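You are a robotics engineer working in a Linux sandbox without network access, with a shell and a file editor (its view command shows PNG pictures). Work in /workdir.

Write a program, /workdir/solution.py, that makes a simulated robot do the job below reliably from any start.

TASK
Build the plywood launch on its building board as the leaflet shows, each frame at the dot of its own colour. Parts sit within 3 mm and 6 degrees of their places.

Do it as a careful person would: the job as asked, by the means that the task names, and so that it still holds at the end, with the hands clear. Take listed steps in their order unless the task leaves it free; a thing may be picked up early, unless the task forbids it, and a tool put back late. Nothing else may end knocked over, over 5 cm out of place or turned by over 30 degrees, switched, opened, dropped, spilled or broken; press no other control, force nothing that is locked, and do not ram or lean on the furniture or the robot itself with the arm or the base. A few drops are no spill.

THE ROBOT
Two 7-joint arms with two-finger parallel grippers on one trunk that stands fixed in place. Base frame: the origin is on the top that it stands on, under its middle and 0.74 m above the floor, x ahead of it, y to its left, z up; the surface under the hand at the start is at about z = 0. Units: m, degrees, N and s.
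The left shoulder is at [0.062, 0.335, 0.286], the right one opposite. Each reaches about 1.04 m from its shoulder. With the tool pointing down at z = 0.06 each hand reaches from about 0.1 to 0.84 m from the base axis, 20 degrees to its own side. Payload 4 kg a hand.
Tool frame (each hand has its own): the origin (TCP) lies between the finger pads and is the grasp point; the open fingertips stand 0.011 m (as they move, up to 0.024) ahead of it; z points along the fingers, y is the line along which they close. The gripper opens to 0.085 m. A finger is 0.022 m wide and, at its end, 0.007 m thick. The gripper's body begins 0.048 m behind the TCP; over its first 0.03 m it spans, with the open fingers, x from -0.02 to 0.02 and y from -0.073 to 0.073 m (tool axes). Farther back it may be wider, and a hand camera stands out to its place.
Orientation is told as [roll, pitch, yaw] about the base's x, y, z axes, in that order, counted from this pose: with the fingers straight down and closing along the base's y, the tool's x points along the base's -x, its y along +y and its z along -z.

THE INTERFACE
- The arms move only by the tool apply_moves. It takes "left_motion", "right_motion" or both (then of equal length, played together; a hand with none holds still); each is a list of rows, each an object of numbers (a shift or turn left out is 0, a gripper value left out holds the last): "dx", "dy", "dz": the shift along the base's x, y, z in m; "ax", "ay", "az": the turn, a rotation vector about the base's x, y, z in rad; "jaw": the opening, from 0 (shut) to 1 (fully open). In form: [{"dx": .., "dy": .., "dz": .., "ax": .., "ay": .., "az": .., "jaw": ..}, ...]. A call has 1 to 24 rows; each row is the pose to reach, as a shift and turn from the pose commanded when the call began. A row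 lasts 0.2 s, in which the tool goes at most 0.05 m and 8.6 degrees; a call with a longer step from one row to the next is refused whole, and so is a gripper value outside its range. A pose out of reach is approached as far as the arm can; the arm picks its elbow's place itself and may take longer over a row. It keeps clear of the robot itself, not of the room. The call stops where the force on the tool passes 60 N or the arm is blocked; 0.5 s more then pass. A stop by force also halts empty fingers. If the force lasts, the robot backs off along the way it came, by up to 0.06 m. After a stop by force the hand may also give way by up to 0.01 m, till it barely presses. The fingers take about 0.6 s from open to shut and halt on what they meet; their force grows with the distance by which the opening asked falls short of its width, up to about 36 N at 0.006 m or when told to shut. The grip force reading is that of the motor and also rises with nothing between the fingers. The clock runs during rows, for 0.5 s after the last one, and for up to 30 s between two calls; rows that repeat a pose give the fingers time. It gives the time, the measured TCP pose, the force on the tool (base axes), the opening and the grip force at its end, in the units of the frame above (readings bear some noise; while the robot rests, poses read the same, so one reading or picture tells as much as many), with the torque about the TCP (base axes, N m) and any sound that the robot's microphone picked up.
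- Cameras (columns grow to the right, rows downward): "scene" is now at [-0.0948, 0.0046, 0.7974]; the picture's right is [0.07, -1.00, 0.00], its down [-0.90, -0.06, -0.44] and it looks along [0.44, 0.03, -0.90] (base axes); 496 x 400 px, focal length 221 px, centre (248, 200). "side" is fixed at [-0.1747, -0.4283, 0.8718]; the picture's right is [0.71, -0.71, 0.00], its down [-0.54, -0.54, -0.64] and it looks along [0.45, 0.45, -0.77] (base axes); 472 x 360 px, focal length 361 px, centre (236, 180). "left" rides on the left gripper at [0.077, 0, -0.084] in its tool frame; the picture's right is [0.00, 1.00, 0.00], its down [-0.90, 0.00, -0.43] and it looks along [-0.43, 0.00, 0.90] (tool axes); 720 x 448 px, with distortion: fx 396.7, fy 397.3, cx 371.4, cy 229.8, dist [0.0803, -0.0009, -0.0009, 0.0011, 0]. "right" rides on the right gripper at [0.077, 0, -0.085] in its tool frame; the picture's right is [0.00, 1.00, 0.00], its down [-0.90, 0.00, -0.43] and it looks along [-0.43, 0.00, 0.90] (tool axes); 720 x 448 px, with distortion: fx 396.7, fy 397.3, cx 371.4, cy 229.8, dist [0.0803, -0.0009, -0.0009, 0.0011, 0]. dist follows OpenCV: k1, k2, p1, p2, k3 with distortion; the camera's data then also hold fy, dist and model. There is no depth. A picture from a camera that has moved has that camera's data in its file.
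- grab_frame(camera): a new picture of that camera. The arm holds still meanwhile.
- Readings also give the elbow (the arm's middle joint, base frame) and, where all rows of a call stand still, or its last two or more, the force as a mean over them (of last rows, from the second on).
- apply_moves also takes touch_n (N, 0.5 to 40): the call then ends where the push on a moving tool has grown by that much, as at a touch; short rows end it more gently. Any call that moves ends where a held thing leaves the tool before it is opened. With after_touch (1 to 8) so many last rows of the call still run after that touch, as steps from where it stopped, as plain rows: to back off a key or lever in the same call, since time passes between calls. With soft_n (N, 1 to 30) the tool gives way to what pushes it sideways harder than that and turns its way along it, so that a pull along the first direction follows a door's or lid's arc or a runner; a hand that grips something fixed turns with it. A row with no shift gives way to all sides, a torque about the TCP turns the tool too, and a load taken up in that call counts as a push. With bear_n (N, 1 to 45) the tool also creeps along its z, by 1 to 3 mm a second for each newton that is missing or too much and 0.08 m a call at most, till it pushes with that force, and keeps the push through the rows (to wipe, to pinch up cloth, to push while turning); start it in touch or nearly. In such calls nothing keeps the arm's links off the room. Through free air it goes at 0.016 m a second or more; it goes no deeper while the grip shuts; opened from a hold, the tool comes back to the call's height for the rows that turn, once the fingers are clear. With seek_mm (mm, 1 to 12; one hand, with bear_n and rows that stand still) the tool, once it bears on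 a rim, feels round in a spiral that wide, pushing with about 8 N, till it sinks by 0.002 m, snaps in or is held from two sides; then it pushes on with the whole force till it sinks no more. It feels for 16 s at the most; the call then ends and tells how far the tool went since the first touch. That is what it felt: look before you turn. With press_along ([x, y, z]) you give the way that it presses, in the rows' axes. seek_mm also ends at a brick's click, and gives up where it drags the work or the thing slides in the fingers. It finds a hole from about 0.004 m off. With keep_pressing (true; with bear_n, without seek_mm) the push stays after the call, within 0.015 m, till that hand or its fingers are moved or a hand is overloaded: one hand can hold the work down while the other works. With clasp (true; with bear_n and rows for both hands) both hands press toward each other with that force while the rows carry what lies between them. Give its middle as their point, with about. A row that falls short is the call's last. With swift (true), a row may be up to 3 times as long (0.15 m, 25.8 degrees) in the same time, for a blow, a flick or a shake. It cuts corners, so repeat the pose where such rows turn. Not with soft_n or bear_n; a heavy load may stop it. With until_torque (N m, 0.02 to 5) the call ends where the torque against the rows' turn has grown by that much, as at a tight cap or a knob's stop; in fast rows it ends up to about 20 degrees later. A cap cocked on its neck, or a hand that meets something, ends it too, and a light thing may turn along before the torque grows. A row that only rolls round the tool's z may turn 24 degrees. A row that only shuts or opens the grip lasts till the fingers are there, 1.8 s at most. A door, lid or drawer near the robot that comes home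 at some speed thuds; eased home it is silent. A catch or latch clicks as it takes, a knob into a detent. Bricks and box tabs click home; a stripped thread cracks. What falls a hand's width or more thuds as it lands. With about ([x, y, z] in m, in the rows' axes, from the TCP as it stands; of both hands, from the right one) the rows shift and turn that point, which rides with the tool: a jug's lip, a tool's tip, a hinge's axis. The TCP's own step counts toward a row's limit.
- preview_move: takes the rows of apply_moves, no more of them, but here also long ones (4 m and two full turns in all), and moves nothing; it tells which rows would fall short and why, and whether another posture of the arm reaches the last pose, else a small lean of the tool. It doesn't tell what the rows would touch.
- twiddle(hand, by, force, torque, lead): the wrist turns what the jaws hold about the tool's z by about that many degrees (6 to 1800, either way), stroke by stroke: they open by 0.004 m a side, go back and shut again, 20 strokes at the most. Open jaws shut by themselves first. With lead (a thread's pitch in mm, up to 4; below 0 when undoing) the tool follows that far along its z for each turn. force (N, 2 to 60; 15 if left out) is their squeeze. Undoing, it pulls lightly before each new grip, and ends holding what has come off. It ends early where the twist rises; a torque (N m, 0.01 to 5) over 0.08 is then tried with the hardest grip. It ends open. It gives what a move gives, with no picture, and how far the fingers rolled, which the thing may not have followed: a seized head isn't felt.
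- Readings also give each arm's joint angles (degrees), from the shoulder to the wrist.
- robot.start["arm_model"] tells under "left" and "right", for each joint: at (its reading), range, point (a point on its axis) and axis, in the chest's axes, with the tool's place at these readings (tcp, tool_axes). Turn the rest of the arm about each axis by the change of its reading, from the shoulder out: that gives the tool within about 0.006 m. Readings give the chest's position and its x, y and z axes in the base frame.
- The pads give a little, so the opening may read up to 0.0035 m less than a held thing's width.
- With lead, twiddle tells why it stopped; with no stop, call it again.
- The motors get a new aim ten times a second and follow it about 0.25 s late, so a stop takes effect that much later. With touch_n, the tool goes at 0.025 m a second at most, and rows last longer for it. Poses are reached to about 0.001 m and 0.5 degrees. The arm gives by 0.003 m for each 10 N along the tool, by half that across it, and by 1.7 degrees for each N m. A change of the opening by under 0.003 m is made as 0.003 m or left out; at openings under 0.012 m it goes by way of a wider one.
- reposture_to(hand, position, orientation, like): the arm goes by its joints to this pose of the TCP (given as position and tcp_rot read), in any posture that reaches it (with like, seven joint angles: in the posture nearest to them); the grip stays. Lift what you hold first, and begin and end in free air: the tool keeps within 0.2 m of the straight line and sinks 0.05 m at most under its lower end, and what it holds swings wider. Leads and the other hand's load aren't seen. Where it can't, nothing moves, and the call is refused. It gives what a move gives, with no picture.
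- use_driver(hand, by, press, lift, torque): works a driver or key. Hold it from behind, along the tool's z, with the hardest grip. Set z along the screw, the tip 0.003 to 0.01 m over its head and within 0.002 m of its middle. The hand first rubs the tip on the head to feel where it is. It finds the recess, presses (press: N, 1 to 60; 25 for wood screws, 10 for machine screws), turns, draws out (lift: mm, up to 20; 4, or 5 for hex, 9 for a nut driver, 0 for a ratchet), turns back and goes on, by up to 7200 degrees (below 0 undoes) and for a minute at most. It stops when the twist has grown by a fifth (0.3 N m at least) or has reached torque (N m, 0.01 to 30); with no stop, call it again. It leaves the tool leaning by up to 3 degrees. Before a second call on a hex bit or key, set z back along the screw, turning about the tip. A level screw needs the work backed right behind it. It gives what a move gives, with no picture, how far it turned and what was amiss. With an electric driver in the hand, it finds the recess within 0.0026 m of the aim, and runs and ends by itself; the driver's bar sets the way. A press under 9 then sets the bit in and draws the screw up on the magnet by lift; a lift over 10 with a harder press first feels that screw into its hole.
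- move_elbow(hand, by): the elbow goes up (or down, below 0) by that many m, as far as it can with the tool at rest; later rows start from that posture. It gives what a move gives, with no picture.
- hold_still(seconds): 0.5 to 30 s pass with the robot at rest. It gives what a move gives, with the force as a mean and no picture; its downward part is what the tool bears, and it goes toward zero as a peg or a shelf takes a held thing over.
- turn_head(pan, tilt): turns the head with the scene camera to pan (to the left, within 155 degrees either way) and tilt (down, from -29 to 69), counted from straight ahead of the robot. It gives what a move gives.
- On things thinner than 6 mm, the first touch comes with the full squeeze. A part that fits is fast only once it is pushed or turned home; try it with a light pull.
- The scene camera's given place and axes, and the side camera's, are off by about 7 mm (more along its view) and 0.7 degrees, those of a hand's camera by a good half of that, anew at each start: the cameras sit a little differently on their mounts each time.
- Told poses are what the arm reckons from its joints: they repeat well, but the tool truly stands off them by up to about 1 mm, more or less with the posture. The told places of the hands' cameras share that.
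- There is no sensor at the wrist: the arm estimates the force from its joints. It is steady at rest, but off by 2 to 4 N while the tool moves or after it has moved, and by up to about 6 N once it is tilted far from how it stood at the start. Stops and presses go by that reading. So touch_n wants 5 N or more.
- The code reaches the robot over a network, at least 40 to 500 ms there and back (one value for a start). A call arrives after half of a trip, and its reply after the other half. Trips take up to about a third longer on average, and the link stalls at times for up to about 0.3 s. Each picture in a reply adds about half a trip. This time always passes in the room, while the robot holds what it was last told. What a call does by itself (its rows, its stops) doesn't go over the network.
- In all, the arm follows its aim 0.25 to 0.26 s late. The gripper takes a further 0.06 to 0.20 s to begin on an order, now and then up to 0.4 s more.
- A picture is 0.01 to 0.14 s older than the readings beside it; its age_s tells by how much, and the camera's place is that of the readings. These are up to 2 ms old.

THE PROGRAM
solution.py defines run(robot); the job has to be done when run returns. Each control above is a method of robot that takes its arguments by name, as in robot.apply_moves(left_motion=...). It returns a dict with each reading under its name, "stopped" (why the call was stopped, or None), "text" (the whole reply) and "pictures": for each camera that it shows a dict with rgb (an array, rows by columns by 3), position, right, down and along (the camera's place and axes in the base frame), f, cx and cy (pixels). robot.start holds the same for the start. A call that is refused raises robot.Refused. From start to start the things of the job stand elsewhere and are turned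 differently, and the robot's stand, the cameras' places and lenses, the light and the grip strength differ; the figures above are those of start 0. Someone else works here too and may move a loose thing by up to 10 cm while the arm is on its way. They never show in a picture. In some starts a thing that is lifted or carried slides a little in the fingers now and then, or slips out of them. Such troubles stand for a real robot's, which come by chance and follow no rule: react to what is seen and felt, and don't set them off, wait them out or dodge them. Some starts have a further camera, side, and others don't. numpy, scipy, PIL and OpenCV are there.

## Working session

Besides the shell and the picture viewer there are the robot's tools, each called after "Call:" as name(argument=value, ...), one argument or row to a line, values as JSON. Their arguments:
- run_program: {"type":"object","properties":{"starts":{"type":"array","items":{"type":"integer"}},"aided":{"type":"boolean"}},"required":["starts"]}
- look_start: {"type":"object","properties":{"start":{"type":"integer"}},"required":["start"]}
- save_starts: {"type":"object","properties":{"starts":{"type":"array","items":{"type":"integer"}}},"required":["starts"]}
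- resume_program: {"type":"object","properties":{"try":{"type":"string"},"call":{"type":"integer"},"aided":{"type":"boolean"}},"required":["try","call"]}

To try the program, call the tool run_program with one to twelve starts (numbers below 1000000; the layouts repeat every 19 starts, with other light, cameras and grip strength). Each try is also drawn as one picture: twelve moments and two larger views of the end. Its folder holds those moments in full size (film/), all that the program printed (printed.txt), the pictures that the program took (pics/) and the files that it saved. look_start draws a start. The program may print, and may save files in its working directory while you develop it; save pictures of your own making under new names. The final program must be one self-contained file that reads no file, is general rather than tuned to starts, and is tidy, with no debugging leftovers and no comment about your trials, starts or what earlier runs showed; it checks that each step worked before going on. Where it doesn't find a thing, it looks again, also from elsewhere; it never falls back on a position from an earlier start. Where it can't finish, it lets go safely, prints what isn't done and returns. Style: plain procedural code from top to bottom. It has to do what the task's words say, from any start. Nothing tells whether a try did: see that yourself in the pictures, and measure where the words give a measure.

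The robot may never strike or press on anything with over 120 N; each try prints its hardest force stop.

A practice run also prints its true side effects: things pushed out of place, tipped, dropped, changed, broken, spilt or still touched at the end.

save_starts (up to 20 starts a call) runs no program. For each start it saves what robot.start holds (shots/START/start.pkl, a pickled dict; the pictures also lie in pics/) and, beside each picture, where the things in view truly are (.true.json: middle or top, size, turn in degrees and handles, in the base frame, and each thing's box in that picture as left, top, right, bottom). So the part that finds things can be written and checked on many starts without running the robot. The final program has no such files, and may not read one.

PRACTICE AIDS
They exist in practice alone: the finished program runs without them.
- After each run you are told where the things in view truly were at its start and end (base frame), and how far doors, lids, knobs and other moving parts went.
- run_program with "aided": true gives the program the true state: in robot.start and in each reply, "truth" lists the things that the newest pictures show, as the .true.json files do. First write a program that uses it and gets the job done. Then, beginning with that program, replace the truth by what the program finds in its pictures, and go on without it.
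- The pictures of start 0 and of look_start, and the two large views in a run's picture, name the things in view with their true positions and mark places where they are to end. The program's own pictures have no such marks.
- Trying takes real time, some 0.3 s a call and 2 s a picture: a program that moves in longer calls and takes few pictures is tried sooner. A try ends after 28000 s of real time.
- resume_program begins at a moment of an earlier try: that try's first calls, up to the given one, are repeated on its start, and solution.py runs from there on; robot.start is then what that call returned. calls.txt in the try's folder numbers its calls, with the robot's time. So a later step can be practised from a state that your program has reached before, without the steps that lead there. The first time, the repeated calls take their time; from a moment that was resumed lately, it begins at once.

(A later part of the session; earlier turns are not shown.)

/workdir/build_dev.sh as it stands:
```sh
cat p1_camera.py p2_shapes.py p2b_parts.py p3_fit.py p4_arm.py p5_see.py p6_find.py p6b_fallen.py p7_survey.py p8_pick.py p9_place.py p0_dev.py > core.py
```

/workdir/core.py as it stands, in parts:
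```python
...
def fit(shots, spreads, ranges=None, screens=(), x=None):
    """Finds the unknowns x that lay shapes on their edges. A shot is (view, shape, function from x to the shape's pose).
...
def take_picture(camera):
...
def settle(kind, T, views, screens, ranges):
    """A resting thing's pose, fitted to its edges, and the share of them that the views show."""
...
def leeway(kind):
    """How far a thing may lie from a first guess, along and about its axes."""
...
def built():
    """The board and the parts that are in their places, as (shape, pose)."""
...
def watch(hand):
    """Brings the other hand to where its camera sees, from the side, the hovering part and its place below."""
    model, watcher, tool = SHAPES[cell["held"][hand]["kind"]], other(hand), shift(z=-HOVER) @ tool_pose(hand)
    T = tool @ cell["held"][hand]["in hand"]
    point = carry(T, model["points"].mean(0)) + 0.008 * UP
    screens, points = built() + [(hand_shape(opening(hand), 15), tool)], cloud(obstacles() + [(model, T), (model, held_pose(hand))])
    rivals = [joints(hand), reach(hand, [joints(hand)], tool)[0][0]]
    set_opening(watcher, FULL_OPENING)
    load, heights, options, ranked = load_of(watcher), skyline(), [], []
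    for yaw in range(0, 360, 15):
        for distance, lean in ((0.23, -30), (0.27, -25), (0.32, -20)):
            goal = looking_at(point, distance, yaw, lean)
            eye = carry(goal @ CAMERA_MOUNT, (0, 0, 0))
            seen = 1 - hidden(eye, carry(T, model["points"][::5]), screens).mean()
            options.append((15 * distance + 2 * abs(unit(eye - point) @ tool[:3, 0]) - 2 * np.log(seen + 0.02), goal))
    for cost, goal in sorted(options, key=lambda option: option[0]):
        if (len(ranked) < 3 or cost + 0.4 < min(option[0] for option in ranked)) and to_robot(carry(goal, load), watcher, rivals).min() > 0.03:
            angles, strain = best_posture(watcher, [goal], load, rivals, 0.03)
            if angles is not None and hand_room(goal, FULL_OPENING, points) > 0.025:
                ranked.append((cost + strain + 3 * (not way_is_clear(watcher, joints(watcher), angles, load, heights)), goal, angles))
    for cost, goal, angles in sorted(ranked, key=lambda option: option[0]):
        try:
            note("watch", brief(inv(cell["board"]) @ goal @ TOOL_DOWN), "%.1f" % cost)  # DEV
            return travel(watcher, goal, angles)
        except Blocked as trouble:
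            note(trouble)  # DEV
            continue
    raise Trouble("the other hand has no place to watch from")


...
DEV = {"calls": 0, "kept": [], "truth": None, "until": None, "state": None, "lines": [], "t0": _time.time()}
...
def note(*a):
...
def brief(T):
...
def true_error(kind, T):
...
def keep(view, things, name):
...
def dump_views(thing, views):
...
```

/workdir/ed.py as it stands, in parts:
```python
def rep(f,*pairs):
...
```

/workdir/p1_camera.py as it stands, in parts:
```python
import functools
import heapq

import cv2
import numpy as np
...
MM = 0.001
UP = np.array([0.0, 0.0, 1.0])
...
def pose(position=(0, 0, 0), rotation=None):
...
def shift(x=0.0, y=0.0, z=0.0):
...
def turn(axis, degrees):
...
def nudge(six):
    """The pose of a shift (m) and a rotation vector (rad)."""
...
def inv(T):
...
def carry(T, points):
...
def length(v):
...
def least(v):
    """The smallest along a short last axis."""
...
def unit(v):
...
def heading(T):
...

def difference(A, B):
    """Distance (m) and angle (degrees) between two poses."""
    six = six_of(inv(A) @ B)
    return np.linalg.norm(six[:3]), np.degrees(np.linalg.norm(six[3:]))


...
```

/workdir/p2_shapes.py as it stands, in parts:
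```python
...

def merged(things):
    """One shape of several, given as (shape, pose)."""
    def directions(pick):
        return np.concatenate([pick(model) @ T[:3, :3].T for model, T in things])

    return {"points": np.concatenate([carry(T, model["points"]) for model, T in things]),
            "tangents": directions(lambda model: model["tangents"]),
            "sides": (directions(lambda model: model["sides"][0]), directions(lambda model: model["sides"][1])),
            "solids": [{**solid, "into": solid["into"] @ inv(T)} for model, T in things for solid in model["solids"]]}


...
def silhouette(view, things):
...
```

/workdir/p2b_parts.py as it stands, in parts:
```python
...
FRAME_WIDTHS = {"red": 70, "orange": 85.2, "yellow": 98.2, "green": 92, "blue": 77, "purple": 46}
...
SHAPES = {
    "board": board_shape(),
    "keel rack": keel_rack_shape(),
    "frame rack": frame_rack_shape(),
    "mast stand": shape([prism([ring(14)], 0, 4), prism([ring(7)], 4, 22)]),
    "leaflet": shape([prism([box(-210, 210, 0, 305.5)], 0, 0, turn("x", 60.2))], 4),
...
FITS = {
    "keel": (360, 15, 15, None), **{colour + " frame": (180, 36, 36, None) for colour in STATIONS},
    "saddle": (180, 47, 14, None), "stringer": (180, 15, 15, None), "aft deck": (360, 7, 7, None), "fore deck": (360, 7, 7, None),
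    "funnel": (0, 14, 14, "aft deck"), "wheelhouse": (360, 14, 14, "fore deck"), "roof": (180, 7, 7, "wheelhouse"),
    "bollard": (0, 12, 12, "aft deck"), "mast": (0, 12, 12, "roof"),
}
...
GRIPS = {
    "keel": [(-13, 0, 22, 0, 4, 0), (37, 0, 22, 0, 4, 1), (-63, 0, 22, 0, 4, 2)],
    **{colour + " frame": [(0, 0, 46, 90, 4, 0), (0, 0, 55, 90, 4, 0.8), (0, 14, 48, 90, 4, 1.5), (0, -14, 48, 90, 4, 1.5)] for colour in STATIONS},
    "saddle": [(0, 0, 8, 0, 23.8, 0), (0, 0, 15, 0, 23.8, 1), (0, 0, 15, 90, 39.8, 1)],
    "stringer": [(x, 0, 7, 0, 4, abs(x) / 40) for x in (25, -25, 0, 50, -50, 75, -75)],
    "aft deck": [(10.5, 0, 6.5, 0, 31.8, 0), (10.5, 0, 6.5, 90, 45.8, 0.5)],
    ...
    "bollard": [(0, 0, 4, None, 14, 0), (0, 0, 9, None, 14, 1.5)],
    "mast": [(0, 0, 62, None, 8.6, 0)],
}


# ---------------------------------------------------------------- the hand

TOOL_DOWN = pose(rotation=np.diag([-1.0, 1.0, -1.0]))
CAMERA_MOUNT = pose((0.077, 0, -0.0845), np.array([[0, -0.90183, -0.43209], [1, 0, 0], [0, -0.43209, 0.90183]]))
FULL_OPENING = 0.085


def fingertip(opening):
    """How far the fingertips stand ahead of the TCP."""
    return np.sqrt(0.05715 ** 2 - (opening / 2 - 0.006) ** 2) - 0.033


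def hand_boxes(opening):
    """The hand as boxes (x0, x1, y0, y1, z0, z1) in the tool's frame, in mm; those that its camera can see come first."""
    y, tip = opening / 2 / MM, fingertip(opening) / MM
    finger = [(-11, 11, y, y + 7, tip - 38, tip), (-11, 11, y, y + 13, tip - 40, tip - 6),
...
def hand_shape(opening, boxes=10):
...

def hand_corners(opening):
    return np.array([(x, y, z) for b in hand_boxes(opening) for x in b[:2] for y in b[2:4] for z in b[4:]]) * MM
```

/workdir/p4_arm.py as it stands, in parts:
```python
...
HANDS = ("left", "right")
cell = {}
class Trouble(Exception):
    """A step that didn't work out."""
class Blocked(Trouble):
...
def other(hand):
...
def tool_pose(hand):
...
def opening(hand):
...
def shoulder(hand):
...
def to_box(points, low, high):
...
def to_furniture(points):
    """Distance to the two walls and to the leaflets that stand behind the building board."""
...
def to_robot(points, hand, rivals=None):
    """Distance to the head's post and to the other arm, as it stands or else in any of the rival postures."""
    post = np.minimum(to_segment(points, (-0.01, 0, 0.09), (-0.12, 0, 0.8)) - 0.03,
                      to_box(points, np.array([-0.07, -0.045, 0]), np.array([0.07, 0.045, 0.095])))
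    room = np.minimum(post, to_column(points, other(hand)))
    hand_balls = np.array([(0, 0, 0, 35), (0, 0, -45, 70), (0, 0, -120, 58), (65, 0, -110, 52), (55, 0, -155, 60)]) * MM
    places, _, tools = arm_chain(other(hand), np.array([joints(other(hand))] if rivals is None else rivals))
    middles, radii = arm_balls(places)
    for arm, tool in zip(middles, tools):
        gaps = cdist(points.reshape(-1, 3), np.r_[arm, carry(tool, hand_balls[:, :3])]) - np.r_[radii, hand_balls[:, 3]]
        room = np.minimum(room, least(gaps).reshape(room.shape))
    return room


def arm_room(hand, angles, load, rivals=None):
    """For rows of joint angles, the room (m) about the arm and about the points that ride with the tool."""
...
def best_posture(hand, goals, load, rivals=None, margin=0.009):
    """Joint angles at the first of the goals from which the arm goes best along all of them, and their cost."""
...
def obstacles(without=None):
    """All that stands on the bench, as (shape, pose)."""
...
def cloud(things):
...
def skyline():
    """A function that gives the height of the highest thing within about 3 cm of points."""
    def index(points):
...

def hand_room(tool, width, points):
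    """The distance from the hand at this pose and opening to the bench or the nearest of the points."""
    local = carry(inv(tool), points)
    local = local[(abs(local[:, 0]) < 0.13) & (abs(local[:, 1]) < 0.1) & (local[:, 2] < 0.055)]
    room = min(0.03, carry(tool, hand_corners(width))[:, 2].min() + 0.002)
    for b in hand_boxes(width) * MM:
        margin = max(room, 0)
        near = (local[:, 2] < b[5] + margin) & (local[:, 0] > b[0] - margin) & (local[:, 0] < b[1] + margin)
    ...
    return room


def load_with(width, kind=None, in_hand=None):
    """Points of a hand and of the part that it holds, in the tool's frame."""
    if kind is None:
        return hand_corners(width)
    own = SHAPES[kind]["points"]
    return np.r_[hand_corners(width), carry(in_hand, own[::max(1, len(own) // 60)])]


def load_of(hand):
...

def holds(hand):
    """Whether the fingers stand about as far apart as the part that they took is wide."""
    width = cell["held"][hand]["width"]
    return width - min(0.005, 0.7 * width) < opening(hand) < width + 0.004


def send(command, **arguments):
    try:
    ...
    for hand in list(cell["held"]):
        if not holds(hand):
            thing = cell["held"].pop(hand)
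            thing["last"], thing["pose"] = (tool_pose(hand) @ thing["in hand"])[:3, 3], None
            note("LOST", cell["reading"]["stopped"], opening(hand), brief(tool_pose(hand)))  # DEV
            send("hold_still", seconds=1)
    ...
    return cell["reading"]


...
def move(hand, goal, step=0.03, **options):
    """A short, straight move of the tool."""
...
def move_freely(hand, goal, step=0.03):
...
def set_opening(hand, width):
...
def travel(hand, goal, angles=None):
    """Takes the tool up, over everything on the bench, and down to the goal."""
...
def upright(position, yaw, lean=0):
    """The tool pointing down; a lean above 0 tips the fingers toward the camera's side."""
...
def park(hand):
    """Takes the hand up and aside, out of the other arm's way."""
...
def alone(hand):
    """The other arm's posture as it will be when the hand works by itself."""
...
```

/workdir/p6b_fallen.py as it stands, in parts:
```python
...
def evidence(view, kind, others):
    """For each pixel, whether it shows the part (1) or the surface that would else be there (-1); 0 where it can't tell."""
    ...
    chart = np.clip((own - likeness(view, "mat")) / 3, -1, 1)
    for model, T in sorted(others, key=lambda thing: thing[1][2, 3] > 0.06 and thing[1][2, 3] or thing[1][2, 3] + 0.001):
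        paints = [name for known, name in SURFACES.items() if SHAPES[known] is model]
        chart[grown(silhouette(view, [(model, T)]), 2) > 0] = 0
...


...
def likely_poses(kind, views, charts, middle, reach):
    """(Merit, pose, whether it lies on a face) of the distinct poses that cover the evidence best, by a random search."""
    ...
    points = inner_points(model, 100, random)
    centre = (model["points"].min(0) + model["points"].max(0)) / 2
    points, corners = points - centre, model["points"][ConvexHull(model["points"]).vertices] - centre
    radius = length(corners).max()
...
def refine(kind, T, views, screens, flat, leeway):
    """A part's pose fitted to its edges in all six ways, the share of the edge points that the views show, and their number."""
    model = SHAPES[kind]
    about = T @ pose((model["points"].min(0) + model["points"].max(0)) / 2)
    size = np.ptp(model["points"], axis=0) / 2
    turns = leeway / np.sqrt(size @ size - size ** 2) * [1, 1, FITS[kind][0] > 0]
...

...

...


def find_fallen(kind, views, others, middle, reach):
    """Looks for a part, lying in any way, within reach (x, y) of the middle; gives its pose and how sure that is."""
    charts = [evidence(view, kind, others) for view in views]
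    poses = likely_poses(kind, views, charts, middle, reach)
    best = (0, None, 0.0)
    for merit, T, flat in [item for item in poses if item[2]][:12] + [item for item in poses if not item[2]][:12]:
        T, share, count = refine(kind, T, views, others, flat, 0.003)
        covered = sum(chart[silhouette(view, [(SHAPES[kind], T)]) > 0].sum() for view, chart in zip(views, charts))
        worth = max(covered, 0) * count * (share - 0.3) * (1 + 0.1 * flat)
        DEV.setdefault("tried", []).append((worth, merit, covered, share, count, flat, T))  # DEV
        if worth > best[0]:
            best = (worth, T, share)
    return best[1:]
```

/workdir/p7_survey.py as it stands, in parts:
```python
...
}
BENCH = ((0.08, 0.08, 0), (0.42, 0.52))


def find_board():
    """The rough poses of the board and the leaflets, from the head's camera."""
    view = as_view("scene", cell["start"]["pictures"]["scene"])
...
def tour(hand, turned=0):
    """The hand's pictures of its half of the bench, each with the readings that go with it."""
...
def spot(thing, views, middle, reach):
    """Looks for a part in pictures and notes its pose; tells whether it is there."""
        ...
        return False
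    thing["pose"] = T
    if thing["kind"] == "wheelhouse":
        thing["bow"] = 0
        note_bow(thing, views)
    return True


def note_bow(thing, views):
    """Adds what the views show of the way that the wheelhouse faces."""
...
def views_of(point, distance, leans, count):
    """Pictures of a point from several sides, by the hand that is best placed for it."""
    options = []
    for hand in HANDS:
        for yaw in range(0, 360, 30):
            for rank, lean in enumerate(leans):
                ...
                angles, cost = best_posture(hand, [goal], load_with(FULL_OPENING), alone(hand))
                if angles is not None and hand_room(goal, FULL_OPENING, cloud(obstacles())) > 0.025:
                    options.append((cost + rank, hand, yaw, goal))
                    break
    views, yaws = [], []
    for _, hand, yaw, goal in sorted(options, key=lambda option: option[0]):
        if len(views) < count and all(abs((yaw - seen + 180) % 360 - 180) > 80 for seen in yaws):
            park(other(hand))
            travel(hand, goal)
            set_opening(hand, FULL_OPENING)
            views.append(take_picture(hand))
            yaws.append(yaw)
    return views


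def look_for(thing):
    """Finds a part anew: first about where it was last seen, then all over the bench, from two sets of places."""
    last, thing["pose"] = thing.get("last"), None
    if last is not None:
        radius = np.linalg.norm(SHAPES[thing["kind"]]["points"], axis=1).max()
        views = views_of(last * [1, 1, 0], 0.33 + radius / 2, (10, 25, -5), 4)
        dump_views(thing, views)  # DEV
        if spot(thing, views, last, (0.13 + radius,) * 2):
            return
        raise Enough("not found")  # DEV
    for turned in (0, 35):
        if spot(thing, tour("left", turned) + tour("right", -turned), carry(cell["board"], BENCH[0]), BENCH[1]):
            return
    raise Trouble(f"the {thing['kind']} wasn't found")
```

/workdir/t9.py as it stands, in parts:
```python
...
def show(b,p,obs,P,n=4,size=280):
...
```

```bash
cd /workdir && mkdir -p old && cp p*.py old/ && cat > e1.py <<'EOF'
from ed import rep
rep('p2b_parts.py',
'''    "mast": [(0, 0, 62, None, 8.6, 0)],
}
''','''    "mast": [(0, 0, 62, None, 8.6, 0)],
}

# Opposite faces by which a part can be pinched however it lies: the axis across them, their places on it (mm)
# and, where they taper, by how much they may fall short of these.
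PINCHES = {
    "keel": [("y", -2, 2), ("z", 0, 36)],
    **{colour + " frame": [("x", -2, 2), ("y", -width / 2, width / 2), ("z", 0, 62), ("z", 0, 69)] for colour, width in FRAME_WIDTHS.items()},
    "saddle": [("x", -19.9, 19.9), ("y", -11.8, 11.8), ("z", 0, 22)],
    "stringer": [("y", -2, 2), ("z", 5, 15)],
    "aft deck": [("x", -12.4, 33.4), ("y", -15.9, 15.9), ("y", -38.4, 38.4, 2), ("z", 0, 4), ("z", 0, 17.5)],
    "fore deck": [("x", -40.1, 3.1), ("y", -18.6, 18.6), ("y", -34, 34, 3), ("z", 0, 4), ("z", 0, 16.5)],
    "wheelhouse": [("x", -25, 25), ("y", -22, 22), ("z", 0, 44)],
    "roof": [("x", -28.5, 28.5), ("x", -21.5, 21.5), ("x", -7.8, 7.8), ("y", -25.5, 25.5), ("y", -18.5, 18.5), ("y", -7.8, 7.8), ("z", 0, 10)],
    "funnel": [("y", -12, 12), ("z", 0, 41.7)],
    "bollard": [("y", -6.9, 6.9), ("y", -5.85, 5.85), ("z", 0, 16)],
    "mast": [("y", -4.3, 4.3), ("y", -2.9, 2.9)],
}
''',
'''def hand_corners(opening):
    return np.array([(x, y, z) for b in hand_boxes(opening) for x in b[:2] for y in b[2:4] for z in b[4:]]) * MM
''','''def hand_corners(opening):
    return hand_boxes(opening)[:, [(x, y, z) for x in (0, 1) for y in (2, 3) for z in (4, 5)]].reshape(-1, 3) * MM


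@functools.cache
def hand_edges(opening):
    """Points along the edges of the hand's boxes."""
    pairs = [(a, a + bit) for a in range(8) for bit in (1, 2, 4) if not a & bit]
    return np.concatenate([np.linspace(corners[a], corners[b], int(length(corners[b] - corners[a]) / 0.005) + 2)
                           for corners in hand_corners(opening).reshape(-1, 8, 3) for a, b in pairs])
''')
rep('p1_camera.py',
'''def difference(A, B):''','''def tilt(T):
    """Degrees by which the z axis of a pose, or of rows of poses, is off straight up."""
    return np.degrees(np.arccos(np.clip(T[..., 2, 2], -1, 1)))


def difference(A, B):''')
rep('p2_shapes.py',
'''def merged(things):''','''def middle_of(model):
    return (model["points"].min(0) + model["points"].max(0)) / 2


def merged(things):''')
rep('p4_arm.py',
'''    hand_balls = np.array([(0, 0, 0, 35), (0, 0, -45, 70), (0, 0, -120, 58), (65, 0, -110, 52), (55, 0, -155, 60)]) * MM
''','''    hand_balls = np.array([(0, 0, 0, 35), (0, 0, -45, 70), (0, 0, -120, 58), (65, 0, -110, 52), (55, 0, -155, 60)]) * MM
    if other(hand) in cell["held"]:
        thing = cell["held"][other(hand)]
        hand_balls = np.r_[hand_balls, [(*point, 0.015) for point in part_points(thing["kind"], thing["in hand"], 24)]]
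''',
'''def hand_room(tool, width, points):
    """The distance from the hand at this pose and opening to the bench or the nearest of the points."""
    local = carry(inv(tool), points)
    local = local[(abs(local[:, 0]) < 0.13) & (abs(local[:, 1]) < 0.1) & (local[:, 2] < 0.055)]
    room = min(0.03, carry(tool, hand_corners(width))[:, 2].min() + 0.002)
''','''def bench_room(tool, width):
    """The hand's room above the mat, which the fingertips may graze."""
    return min(0.03, carry(tool, hand_corners(width))[:, 2].min() + 0.002)


def hand_room(tool, width, points, room=None):
    """The distance from the hand at this pose and opening to the nearest of the points; at most the room given, else that above the mat."""
    room = bench_room(tool, width) if room is None else room
    local = carry(inv(tool), points)
    local = local[(abs(local[:, 0]) < 0.13) & (abs(local[:, 1]) < 0.1) & (local[:, 2] < 0.055)]
''',
'''def load_with(width, kind=None, in_hand=None):
    """Points of a hand and of the part that it holds, in the tool's frame."""
    if kind is None:
        return hand_corners(width)
    own = SHAPES[kind]["points"]
    return np.r_[hand_corners(width), carry(in_hand, own[::max(1, len(own) // 60)])]
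''','''def part_points(kind, T, count):
    own = SHAPES[kind]["points"]
    return carry(T, own[::max(1, len(own) // count)])


def load_with(width, kind=None, in_hand=None):
    """Points of a hand and of the part that it holds, in the tool's frame."""
    return hand_corners(width) if kind is None else np.r_[hand_corners(width), part_points(kind, in_hand, 60)]
''',
'''def holds(hand):
    """Whether the fingers stand about as far apart as the part that they took is wide."""
    width = cell["held"][hand]["width"]
    return width - min(0.005, 0.7 * width) < opening(hand) < width + 0.004
''','''def holds(hand, width):
    """Whether the fingers stand about as far apart as a part is wide."""
    return width - min(0.005, 0.7 * width) < opening(hand) < width + 0.004


def held_pose(hand):
    return tool_pose(hand) @ cell["held"][hand]["in hand"]


def lose_track(thing, T, fallen):
    """Notes that a part is no longer at the pose T, and whether it may have fallen over."""
    thing.update(pose=None, home=False, last=carry(T, middle_of(SHAPES[thing["kind"]])), fallen=fallen)
''',
'''        if not holds(hand):
            thing = cell["held"].pop(hand)
            thing["last"], thing["pose"] = (tool_pose(hand) @ thing["in hand"])[:3, 3], None
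''','''        if not holds(hand, cell["held"][hand]["width"]):
            lose_track(cell["held"][hand], held_pose(hand), True)
            thing = cell["held"].pop(hand)
''')
rep('p6b_fallen.py',
'''    for model, T in sorted(others, key=lambda thing: thing[1][2, 3] > 0.06 and thing[1][2, 3] or thing[1][2, 3] + 0.001):
''','''    for model, T in others:
''',
'''    centre = (model["points"].min(0) + model["points"].max(0)) / 2
''','''    centre = middle_of(model)
''',
'''    about = T @ pose((model["points"].min(0) + model["points"].max(0)) / 2)
''','''    about = T @ pose(middle_of(model))
''')
s=open('p6b_fallen.py').read()
s=s[:s.index('def find_fallen')]+'''def find_fallen(kind, views, others, middle, reach):
    """Looks for a part, lying in any way, within reach (x, y) of the middle.

    Gives its pose, whether it lies on a face, and the share of its edges that the views show."""
    model, charts = SHAPES[kind], [evidence(view, kind, others) for view in views]

    def judge(T, flat):
        T, share, count = refine(kind, T, views, others, flat, 0.003)
        covered = sum(chart[silhouette(view, [(model, T)]) > 0].sum() for view, chart in zip(views, charts))
        DEV.setdefault("tried", []).append((max(covered, 0) * count * (share - 0.3) * (1 + 0.1 * flat), covered, share, count, flat, T))  # DEV
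        return max(covered, 0) * count * (share - 0.3) * (1 + 0.1 * flat), T, flat, share

    poses = likely_poses(kind, views, charts, middle, reach)
    tried = [judge(T, flat) for _, T, flat in [item for item in poses if item[2]][:12] + [item for item in poses if not item[2]][:12]]
    if not tried:
        return None, False, 0.0
    _, T, flat, _ = max(tried, key=lambda item: item[0])
    tried += [judge(T @ pose(middle_of(model)) @ turn(axis, 180) @ pose(-middle_of(model)), flat) for axis in "xyz"]
    worth, T, flat, share = max(tried, key=lambda item: item[0])
    return T, flat, share * (worth > 0)
'''
open('p6b_fallen.py','w').write(s)

rep('p7_survey.py',
'''    thing["pose"] = T
    if thing["kind"] == "wheelhouse":
        thing["bow"] = 0
        note_bow(thing, views)
    return True
''','''    note_pose(thing, T, leeway(thing["kind"]))
    if thing["kind"] == "wheelhouse":
        thing["bow"] = 0
        note_bow(thing, views)
    return True


def note_pose(thing, T, ranges, views=()):
    """Notes where a loose part lies, how far it may be off that, and the pictures that its height rests on."""
    thing.update(pose=T, leeway=ranges, views=list(views), last=None)


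def spot_fallen(thing, views, middle, reach):
    """Looks for a part that may lie in any way, then again from close by, and notes its pose; tells whether it is there."""
    kind, model, others = thing["kind"], SHAPES[thing["kind"]], obstacles(thing)
    radius = length(model["points"] - middle_of(model)).max()
    T, flat, share = find_fallen(kind, views, others, middle, reach)
    note("fallen", kind, flat, round(share, 2), None if T is None else brief(inv(cell["board"]) @ T))  # DEV
    dump_views(thing, views, middle, reach)  # DEV
    if share < 0.35:
        return False
    middle = carry(T, middle_of(model))
    views = views_of(middle, 0.19 + radius, (-5, 10, -20, 25), 4)
    T, flat, share = find_fallen(kind, views, others, middle, (radius + 0.01,) * 2)
    note("closer", kind, flat, round(share, 2), None if T is None else (brief(inv(cell["board"]) @ T), true_error(kind, T)))  # DEV
    dump_views(thing, views, middle, (radius + 0.01,) * 2, T)  # DEV
    if share < 0.45:
        return False
    if FITS[kind][0] == 0:
        T = T @ turn("z", np.degrees(np.arctan2(T[2, 1], T[2, 0])))
    heights = carry(T, model["points"])[:, 2].min() - np.array(LEVELS) * MM
    if flat and abs(heights).min() < 0.0025:
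        note_pose(thing, shift(z=-heights[np.argmin(abs(heights))]) @ T, np.array([0.004, 0.004, 0, 0, 0, min(0.004 / radius, 0.1)]))
    else:
        note_pose(thing, T, np.array([0.003] * 3 + [min(0.002 / radius, 0.1)] * 3), views)
    if kind == "wheelhouse":
        thing["bow"] = 0
        note_bow(thing, views)
    return True
''',
'''    options = []
    for hand in HANDS:
        for yaw in range(0, 360, 30):''','''    options, points = [], cloud(obstacles())
    for hand in HANDS:
        for yaw in range(0, 360, 30):''',
'hand_room(goal, FULL_OPENING, cloud(obstacles())) > 0.025','hand_room(goal, FULL_OPENING, points) > 0.025',
'''    views, yaws = [], []
    for _, hand, yaw, goal in sorted(options, key=lambda option: option[0]):
        if len(views) < count and all(abs((yaw - seen + 180) % 360 - 180) > 80 for seen in yaws):
            park(other(hand))
            travel(hand, goal)
            set_opening(hand, FULL_OPENING)
            views.append(take_picture(hand))
            yaws.append(yaw)
    return views
''','''    chosen, views = [], []
    for _, hand, yaw, goal in sorted(options, key=lambda option: option[0]):
        if len(chosen) < count and all(abs((yaw - seen + 180) % 360 - 180) > 80 for _, seen, _ in chosen):
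            chosen.append((hand, yaw, goal))
    for hand, _, goal in sorted(chosen, key=lambda choice: choice[:2]):
        park(other(hand))
        travel(hand, goal)
        set_opening(hand, FULL_OPENING)
        views.append(take_picture(hand))
    if not views:
        raise Trouble("no hand can look at the place")
    return views
''')
s=open('p7_survey.py').read()
s=s[:s.index('def look_for')]+'''def look_for(thing):
    """Finds a part anew: first about where it was last seen, then all over the bench, from two sets of places."""
    def found(views, middle, reach):
        return (not thing["fallen"] and spot(thing, views, middle, reach)) or spot_fallen(thing, views, middle, reach)

    if thing["last"] is not None:
        radius = length(SHAPES[thing["kind"]]["points"]).max()
        if found(views_of(thing["last"] * [1, 1, 0], 0.33 + radius / 2, (10, 25, -5), 4), thing["last"], (0.13 + radius,) * 2):
            return
    for turned in (0, 35):
        if found(tour("left", turned) + tour("right", -turned), carry(cell["board"], BENCH[0]), BENCH[1]):
            return
    raise Trouble(f"the {thing['kind']} wasn't found")
'''
s=s.replace('''BENCH = ((0.08, 0.08, 0), (0.42, 0.52))
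''','''BENCH = ((0.08, 0.08, 0), (0.42, 0.52))

# The heights (mm) of the mat, the racks, the board and the decks.
LEVELS = (0, 4, 12, 78)
''')
open('p7_survey.py','w').write(s)
EOF
python3 e1.py && cat > p8_pick.py <<'EOF'


# ---------------------------------------------------------------- choosing a grip

HOVER = 0.06


def usual_grips(kind):
    """(Cost, the tool's pose in the part's frame, width) of the best ways to grip a part that stands upright."""
    for x, y, z, yaw, width, cost in GRIPS[kind]:
        for turned in range(0, 360, 30) if yaw is None else (yaw, yaw + 180):
            for lean in (0, 15, -15, 30, -30, 45, -45):
                sine = np.sin(np.radians(lean))
                tip = shift(x * MM, y * MM, z * MM + 0.011 * abs(sine)) @ turn("z", turned) @ shift(-0.008 * sine)
                yield cost, tip @ turn("y", lean) @ TOOL_DOWN @ shift(z=-fingertip(width * MM)), width * MM


def pinch_grips(kind, axis, low, high, taper=0.01):
    """The same for the ways to pinch a pair of faces, from any side; those that the pads cover well cost least."""
    skin, k, width = SHAPES[kind]["skin"], "xyz".index(axis), (high - low) * MM
    one, two = [skin[abs(skin[:, k] / MM - level) < 0.51 * taper] for level in (low + taper / 2, high - taper / 2)]
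    if width > FULL_OPENING - 0.0079 or not len(two):
        return
    contact = one[cdist(np.delete(one, k, 1), np.delete(two, k, 1)).min(1) < 0.0035]
    across = pose(np.eye(3)[k] * (low + high) / 2 * MM) @ (turn("z", 90), np.eye(4), turn("x", 90))[k]
    spins = [turn("z", spin) for spin in range(0, 180, 30 if FITS[kind][0] == 0 and axis == "y" else 180)]
    for T in [across @ turn("y", angle) @ turn("z", flip) for angle in range(0, 360, 15) for flip in (0, 180)]:
        u, _, v = carry(inv(T), contact).T
        lever = carry(inv(T), skin.mean(0))[[0, 2]]
        for offset in np.linspace(u.min() - 0.006, u.max() + 0.006, 11):
            strip = 0.011 - abs(u - offset)
            for tip in v[strip > 0].min(initial=1) + np.array([2.4, 3.3, 5, 8, 14]) * MM:
                inside = np.minimum(strip, tip - v)
                if 0.002 < inside.max() and tip < 1:
                    covered = np.c_[u, v][inside > 0]
                    cost = 2 + 0.012 / inside.max() + 0.01 / (length(np.ptp(covered, axis=0)) + 0.002) + 20 * length(covered.mean(0) - lever)
                    for spin in spins:
                        yield cost, spin @ T @ shift(offset, 0, tip - fingertip(width)), width


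@functools.cache
def grips_of(kind):
    grips = list(usual_grips(kind)) + [grip for faces in PINCHES[kind] for grip in pinch_grips(kind, *faces)]
    return [np.array(column) for column in zip(*grips)]


def ranked_grips(kind, T, steepest, shuffle):
    """(Cost, grip, width) of the grips that come down on a part at this pose, cheapest first, the pinches somewhat shuffled."""
    costs, grips, widths = grips_of(kind)
    leans = 180 - tilt(T @ grips)
    order = np.argsort(costs + leans / 30 + (costs > 2) * np.random.default_rng(0).uniform(0, shuffle, len(costs)))
    for k in order[leans[order] < steepest]:
        if bench_room(T @ grips[k], widths[k]) > 0.0012 and hand_room(grips[k], widths[k], SHAPES[kind]["skin"], 0) > -0.4 * MM:
            yield costs[k] + leans[k] / 30, grips[k], widths[k]


def jaw_room(tool, width, points):
    """The opening at which the fingers best pass a part of this width, and what its lack of room costs."""
    best, shut = (np.inf, None), hand_room(tool, width, points)
    for gap in (0.008, 0.0055, 0.004):
        if shut > 0.0012 and 150 * (0.008 - gap) < best[0]:
            wide = min(width + 2 * gap, FULL_OPENING)
            room = min(hand_room(tool, wide, points), shut)
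            if room > 0.0012:
                best = min(best, (500 * max(0.005 - room, 0) + 150 * (0.008 - gap), wide))
    return best[::-1]


def cloud_near(T, thing):
    """Points of all other things that are near enough to a part at this pose for the hand to meet them."""
    points = cloud(obstacles(thing))
    return points[length(points - T[:3, 3]) < 0.26]


def seat_of(thing):
    """Where a part is to go, as the part under it stands."""
    for host in cell["things"]:
        if host["kind"] == FITS[thing["kind"]][3] and host["home"]:
            return host["pose"] @ inv(host["seat"]) @ thing["seat"]
    return cell["board"] @ thing["seat"]


def plan_seat(hand, thing, in_hand, width):
    """The best way to put a part that is held so in its place: (cost, the part's pose, the opening to let go, posture)."""
    period, lean, best = FITS[thing["kind"]][0], 180 - tilt(in_hand), (np.inf, None, None, None)
    if lean > 55:
        return best
    seat, points = seat_of(thing), cloud_near(seat_of(thing), thing)
    for yaw in range(0, 360, period or 30):
        tool = seat @ turn("z", yaw) @ inv(in_hand)
        wide, cost = jaw_room(tool, width, points)
        cost += lean / 30
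        if period == 0:  # The other hand's camera is to see a small, round part between the fingers.
            cost += 2 * (unit(shoulder(other(hand)) * [1, 1, 0] - seat[:3, 3]) @ tool[:3, 1]) ** 2
        if cost < best[0]:
            angles, strain = best_posture(hand, [shift(z=HOVER) @ tool, tool], load_with(wide, thing["kind"], in_hand), alone(hand))
            if cost + strain < best[0]:
                best = (cost + strain, seat @ turn("z", yaw), wide, angles)
    return best


def seating_grips(thing):
    """(Cost, grip, width) of a choice of the grips that have room where the part is fitted."""
    seat, points, grips = seat_of(thing), cloud_near(seat_of(thing), thing), []
    for cost, grip, width in ranked_grips(thing["kind"], seat, 50, 4):
        tight = min(jaw_room(seat @ turn("z", yaw) @ grip, width, points)[1] for yaw in range(0, 360, FITS[thing["kind"]][0] or 180))
        if tight < np.inf:
            grips.append((cost + tight + (180 - tilt(grip)) / 30, grip, width))
        if len(grips) == 300:
            break
    return sorted(grips, key=lambda grip: grip[0])


def partners(grips, first, first_width):
    """(Cost, grip, width) of those of the grips with which a second hand can come in and the first can then leave."""
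    wider = 2 * HANDOVER_GAP
    for cost, grip, width in grips:
        stages = [(first, first_width, grip @ shift(z=-back), width + wider) for back in (0, 0.025, 0.06)]
        stages += [(grip, width, first @ shift(z=-back), first_width + wider) for back in (0, 0.025, 0.06)]
        room = 0.008
        for a, a_width, b, b_width in stages + [(*stage[2:], *stage[:2]) for stage in stages]:
            if room > 0.003:
                room = hand_room(a, a_width, carry(b, hand_edges(round(b_width, 4))), room)
        if room > 0.003:
            yield cost + 400 * (0.008 - room), grip, width


def can_stand(kind, grip, width):
    """Whether a part that is gripped so can be stood upright on the mat."""
    return kind not in ("keel", "mast") and not kind.endswith("frame") and tilt(grip) > 130 and bench_room(grip, width) > 0.0012


def way_to(tool):
    """The tool's poses on the way in to a grip and up from it."""
    return [tool @ shift(z=-0.08), tool, shift(z=HOVER) @ tool, shift(z=HOVER + 0.03) @ tool]


def plan_grip(thing, to_seat):
    """The best (hand, grip, width, opening) to take a part; if to_seat, counting the way from that grip to the part's place."""
    kind, points, best, spare = thing["kind"], cloud_near(thing["pose"], thing), (np.inf, None), 60
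    second_grips = functools.cache(lambda: seating_grips(thing))

    def detour(grip, width):
        if can_stand(kind, grip, width):
            return 9
        return 6 + next(partners(second_grips(), grip, width), [24])[0] if to_seat else 20

    for cost, grip, width in ranked_grips(kind, thing["pose"], 60, 2):
        if cost + 0.3 > best[0] or spare < 0:
            break
        tool, later = thing["pose"] @ grip, functools.cache(lambda: detour(grip, width))
        wide, tight = jaw_room(tool, width, points)
        for hand in HANDS:
            total = cost + tight + thing["failed"].count((hand, round(heading(tool) / 30))) * 3
            if total < best[0]:
                total += best_posture(hand, way_to(tool), load_with(wide), alone(hand))[1]
            if total < best[0]:
                seating = plan_seat(hand, thing, inv(grip), width)[0] if to_seat else np.inf if later() > 9 else 0
                total += seating if seating < np.inf or total + 6 > best[0] else later()
                spare -= 1 if best[0] < 25 else 0.2
            if total < best[0]:
                best = (total, (hand, grip, width, wide))
    if best[1] is None:
        raise Trouble(f"no hand can get at the {kind}")
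    note("grip", kind, best[1][0], "cost %.1f" % best[0], brief(best[1][1] @ TOOL_DOWN), best[1][2:])  # DEV
    return best[1]


# ---------------------------------------------------------------- taking a part

def look_closely(hand, thing, views, part):
    """Adds a picture and gives the part's pose, fitted anew; it is Trouble if the part isn't where it was."""
    kind, screens, ranges = thing["kind"], obstacles(thing), part * thing["leeway"]
    views.append(take_picture(hand))
    T, share = settle(kind, thing["pose"], views[-1:], screens, ranges)
    note("close", kind, round(share, 2), brief(inv(thing["pose"]) @ T), true_error(kind, T))  # DEV
    keep(views[-1], [(SHAPES[kind], T)], "close " + kind)  # DEV
    if share < 0.4:
        lose_track(thing, thing["pose"], thing["fallen"])
        raise Trouble(f"the {kind} isn't where it was")
    thing["pose"] = settle(kind, T, views, screens, ranges / 3)[0] if len(views) > 1 else T
    return thing["pose"]


def take(hand, kind, grip, width, wide, look):
    """Brings the open fingers in about a part, whose pose look() measures on the way, and shuts them on it."""
    depth = fingertip(width) - carry(inv(grip), SHAPES[kind]["points"])[:, 2].min()
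    move_freely(hand, look(np.array([0.7, 1, 0.5, 1, 0.5, 1])) @ grip @ shift(z=-min(depth + 0.012, 0.05)))
    tool = look(0.4) @ grip
    move_freely(hand, tool @ shift(z=-min(depth + 0.004, 0.045)))
    move(hand, tool, 0.005, touch_n=8)
    note("down", cell["reading"]["stopped"], brief(inv(tool) @ tool_pose(hand)), cell["reading"][hand + "_wrist_force"])  # DEV
    if difference(tool_pose(hand), tool)[0] > 0.0025:
        raise Trouble(f"the fingers met something on the way to the {kind}")
    set_opening(hand, 0)
    note("shut", cell["reading"][hand + "_opening"], cell["reading"][hand + "_gripper_force"], cell["reading"][hand + "_wrist_force"])  # DEV
    if not holds(hand, width):
        set_opening(hand, wide)
        raise Trouble(f"the fingers missed the {kind}")


def pick(thing, to_seat=True):
    """Takes a part and lifts it clear; gives the hand that holds it."""
    hand, grip, width, wide = plan_grip(thing, to_seat)
    park(other(hand))
    tool, views = thing["pose"] @ grip, list(thing["views"])
    thing["failed"].append((hand, round(heading(tool) / 30)))
    set_opening(hand, wide)
    travel(hand, tool @ shift(z=-0.08), best_posture(hand, way_to(tool), load_with(wide))[0])
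    try:
        take(hand, thing["kind"], grip, width, wide, lambda part: look_closely(hand, thing, views, part))
    except Trouble:
        move(hand, tool_pose(hand) @ shift(z=min(-0.08 - (inv(tool) @ tool_pose(hand))[2, 3], 0)))
        if thing["pose"] is not None:
            lose_track(thing, thing["pose"], True)
        raise
    thing.update({"width": width, "in hand": inv(grip), "pose": None})
    cell["held"][hand] = thing
    tool = tool_pose(hand)
    move(hand, shift(z=0.024) @ tool, 0.008)
    move_freely(hand, shift(z=HOVER) @ tool)
    thing["failed"].pop()
    return hand


def fit_in_hand(hand, views, leeway):
    """Sets right how the part lies in the hand; tells whether the views show it there."""
    thing, tool = cell["held"][hand], tool_pose(hand)
    model, pads = SHAPES[thing["kind"]], tool @ shift(z=fingertip(thing["width"]) - 0.008)

    def place(x):
        return pads @ nudge(x) @ inv(pads) @ tool @ thing["in hand"]

    swing = leeway / max(length(carry(inv(pads) @ held_pose(hand), model["points"])).max(), 0.04)
    x, share, count = fit([(view, model, place) for view in views], [leeway, 0.0015, leeway, 0.012, swing, 0.012],
                          [leeway, 0.002, leeway, 0, swing, 0], obstacles())
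    note("  held", np.round(x * 1e3, 1), round(share, 2), count, true_error(thing["kind"], place(x)))  # DEV
    for view in views:  # DEV
        keep(view, built() + [(model, place(x))], "held " + thing["kind"])  # DEV
    if share > 0.4:
        thing["in hand"] = inv(tool) @ place(x)
    return share > 0.4


def both_views():
    """A picture by each hand, in which the other hand may hide things."""
    views = [take_picture(hand) for hand in HANDS]
    for hand, view in zip(HANDS, views):
        view["screens"].append((hand_shape(opening(other(hand)), 15), tool_pose(other(hand))))
    return views


# ---------------------------------------------------------------- passing a part from hand to hand

HANDOVER_GAP = 0.005
HANDOVER_BACK = 0.13


def plan_meeting(hand, grip, width):
    """Where the hands best meet, low over the bench: the part's pose and the postures of the holding and the taking arm."""
    thing, taker, random = cell["held"][hand], other(hand), np.random.default_rng(0)
    grips = {hand: inv(thing["in hand"]), taker: grip}
    left, right = grips["left"][:3, 2], grips["right"][:3, 2]
    facing = Rotation.align_vectors([(0, -1, 0), -UP], unit(np.array([left - right, left + right])), weights=[10, 1])[0]
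    loads, heights, best = {hand: load_of(hand), taker: load_with(width + 2 * HANDOVER_GAP)}, skyline(), (np.inf,)
    for _ in range(80):
        turned = Rotation.from_rotvec(random.normal(0, [0.3, 0.6, 0.4]) * random.uniform(0.3, 1.3)) * facing
        place = np.array([random.uniform(0.3, 0.46), random.uniform(-0.3, 0.2), 0])
        T = pose(place, turned.as_matrix()) @ pose(-grip[:3, 3])
        riders = np.concatenate([carry(T @ grips[h] @ shift(z=-back), loads[h]) for h in HANDS for back in (0, HANDOVER_BACK)])
        for rise in (0.04, 0.08):
            goal = shift(z=(heights(riders) - riders[:, 2]).max() + rise) @ T
            cost = 8 * (goal @ grip)[2, 3] + 10 * heights(place)
            if cost + 0.6 < best[0] and to_furniture(riders + (goal - T)[:3, 3]).min() > 0.02:
                first, strain = best_posture(hand, [goal @ grips[hand], goal @ grips[hand] @ shift(z=-HANDOVER_BACK)], loads[hand], alone(hand))
                if cost + strain < best[0]:
                    second, more = best_posture(taker, [goal @ grip @ shift(z=-HANDOVER_BACK), goal @ grip], np.array([[0, 0, -0.2]]), [first])
                    if cost + strain + more < best[0] and arm_room(taker, second[None], loads[taker], [first])[0] > 0.01:
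                        best = (cost + strain + more, goal, first, second)
    return best[1:]


def hand_over(hand):
    """Passes the held part to the other hand, in a grip with which that one can fit it; tells whether there is such a grip."""
    thing, taker = cell["held"][hand], other(hand)
    options = itertools.islice(partners(seating_grips(thing), inv(thing["in hand"]), thing["width"]), 30)
    options = [(cost + plan_seat(taker, thing, inv(grip), width)[0], grip, width) for cost, grip, width in options]
    for cost, grip, width in sorted(options, key=lambda option: option[0])[:8]:
        meeting = plan_meeting(hand, grip, width) if cost < np.inf else ()
        if meeting:
            break
    else:
        return False

    def look(part):
        views = both_views()
        if not fit_in_hand(hand, views, 0.005 * np.max(part)) and not fit_in_hand(hand, views, 0.015):
            raise Trouble(f"the {thing['kind']} wasn't seen in the hand")
        if not any(partners([(0, grip, width)], inv(thing["in hand"]), thing["width"], 0.001)):
            raise Trouble(f"the {thing['kind']} has slid out of the other hand's reach")
        return held_pose(hand)

    T, first, second = meeting
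    note("meet", "%.1f" % cost, brief(grip @ TOOL_DOWN), width, brief(inv(cell["board"]) @ T), np.round(first), np.round(second))  # DEV
    wide, start, leaving = width + 2 * HANDOVER_GAP, T @ grip @ shift(z=-HANDOVER_BACK), taker
    park(taker)
    set_opening(taker, wide)
    travel(hand, T @ inv(thing["in hand"]), first)
    travel(taker, start, second)
    try:
        move_freely(taker, start @ shift(z=HANDOVER_BACK - 0.08))
        take(taker, thing["kind"], grip, width, wide, look)
        in_hand, loose, leaving = inv(tool_pose(taker)) @ held_pose(hand), thing["width"] + 2 * HANDOVER_GAP, hand
        thing.update({"width": width, "in hand": in_hand})
        cell["held"] = {taker: thing}
        set_opening(hand, loose)
    finally:
        move(leaving, tool_pose(leaving) @ shift(z=-0.03), 0.008)
        move(leaving, tool_pose(leaving) @ shift(z=-0.1 if leaving == hand else -0.04))
    park(hand)
    return True


# ---------------------------------------------------------------- putting a part aside

def over_board(thing):
    points = carry(inv(cell["board"]) @ thing["pose"], SHAPES[thing["kind"]]["points"])
    return (to_box(points, np.array([-0.03, -0.058, 0]), np.array([0.3, 0.058, 0.2])) < 0).any()


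def free_places(kind, rest):
    """Poses at which a part, resting so, would be on the bare mat, those with room about them and in good reach first."""
    taken = np.ones((300, 300), np.uint8)
    taken[tuple((carry(inv(cell["board"]), cloud(obstacles()))[:, :2] / 0.005 + 150).astype(int).clip(0, 299).T)] = 0
    room = cv2.distanceTransform(cv2.erode(taken, np.ones((2, 2))), cv2.DIST_L2, 5) * 0.005
    places = []
    for x in np.arange(-0.36, 0.49, 0.03):
        for y in np.arange(-0.15, 0.34, 0.03):
            for yaw in (0, 90, 180, 270):
                T = shift(x, y) @ turn("z", yaw) @ rest
                points = part_points(kind, T, 80)
                spare = min(room[tuple((points[:, :2] / 0.005 + 150).astype(int).clip(0, 299).T)].min(),
                            to_furniture(carry(cell["board"], points)).min() - 0.02)
                base = carry(cell["board"], (x, y, 0))
                stretch = min(abs(np.hypot(base[0] - 0.06, base[1] - side) - 0.36) for side in (0.335, -0.335))
                if spare > 0.018 and carry(cell["board"], points)[:, 0].min() > 0.1:
                    places.append((60 * max(0.05 - spare, 0) + 5 * stretch, cell["board"] @ T))
    return sorted(places, key=lambda place: place[0])


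def plan_aside(hand, rest):
    """The best place on the mat for the held part, resting so: its pose there, the opening to let go, and the arm's posture."""
    thing, points, best = cell["held"][hand], cloud(obstacles()), (np.inf,)
    for cost, T in free_places(thing["kind"], rest)[:400]:
        tool = T @ inv(thing["in hand"])
        cost += 2 * length(tool[:3, 3] - tool_pose(hand)[:3, 3])
        if cost + 0.3 < best[0]:
            wide, tight = jaw_room(tool, thing["width"], points)
            angles, strain = best_posture(hand, [shift(z=HOVER) @ tool, tool], load_of(hand))
            if cost + tight + strain < best[0]:
                best = (cost + tight + strain, T, wide, angles)
    return best[1:]


def put_aside(hand):
    """Puts the held part on a free piece of the mat: upright where the grip allows, else as it hangs."""
    thing = cell["held"][hand]
    kind, hanging = thing["kind"], TOOL_DOWN @ thing["in hand"]
    park(other(hand))
    stood = can_stand(kind, inv(thing["in hand"]), thing["width"]) and plan_aside(hand, np.eye(4))
    place = stood or plan_aside(hand, shift(z=load_of(hand)[:, 2].max()) @ hanging)
    if not place:
        raise Trouble(f"there is no free place for the {kind}")
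    T, wide, angles = place
    tool = T @ inv(thing["in hand"])
    note("aside", kind, brief(inv(cell["board"]) @ T))  # DEV
    travel(hand, shift(z=HOVER) @ tool, angles)
    move_freely(hand, shift(z=0.012) @ tool)
    move(hand, shift(z=-0.005) @ tool, 0.001, touch_n=5)
    note("set down", cell["reading"]["stopped"], brief(inv(tool) @ tool_pose(hand)), cell["reading"][hand + "_wrist_force"])  # DEV
    note_pose(thing, T, leeway(kind))
    if thing["fallen"] or not stood:
        lose_track(thing, T, True)
    let_go(hand, wide)


def let_go(hand, wide):
    """Opens the fingers and takes the hand up."""
    del cell["held"][hand]
    set_opening(hand, wide)
    move_freely(hand, shift(z=HOVER) @ tool_pose(hand), 0.008)
EOF
python3 - <<'EOF'
from ed import rep
rep('p8_pick.py','def partners(grips, first, first_width):','def partners(grips, first, first_width, needed=0.003):',
'''            if room > 0.003:
                room =''','''            if room > needed:
                room =''','''        if room > 0.003:
            yield''','''        if room > needed:
            yield''')
rep('p1_camera.py','import heapq\n','import heapq\nimport itertools\n')
EOF
```

```text
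(no output)
```

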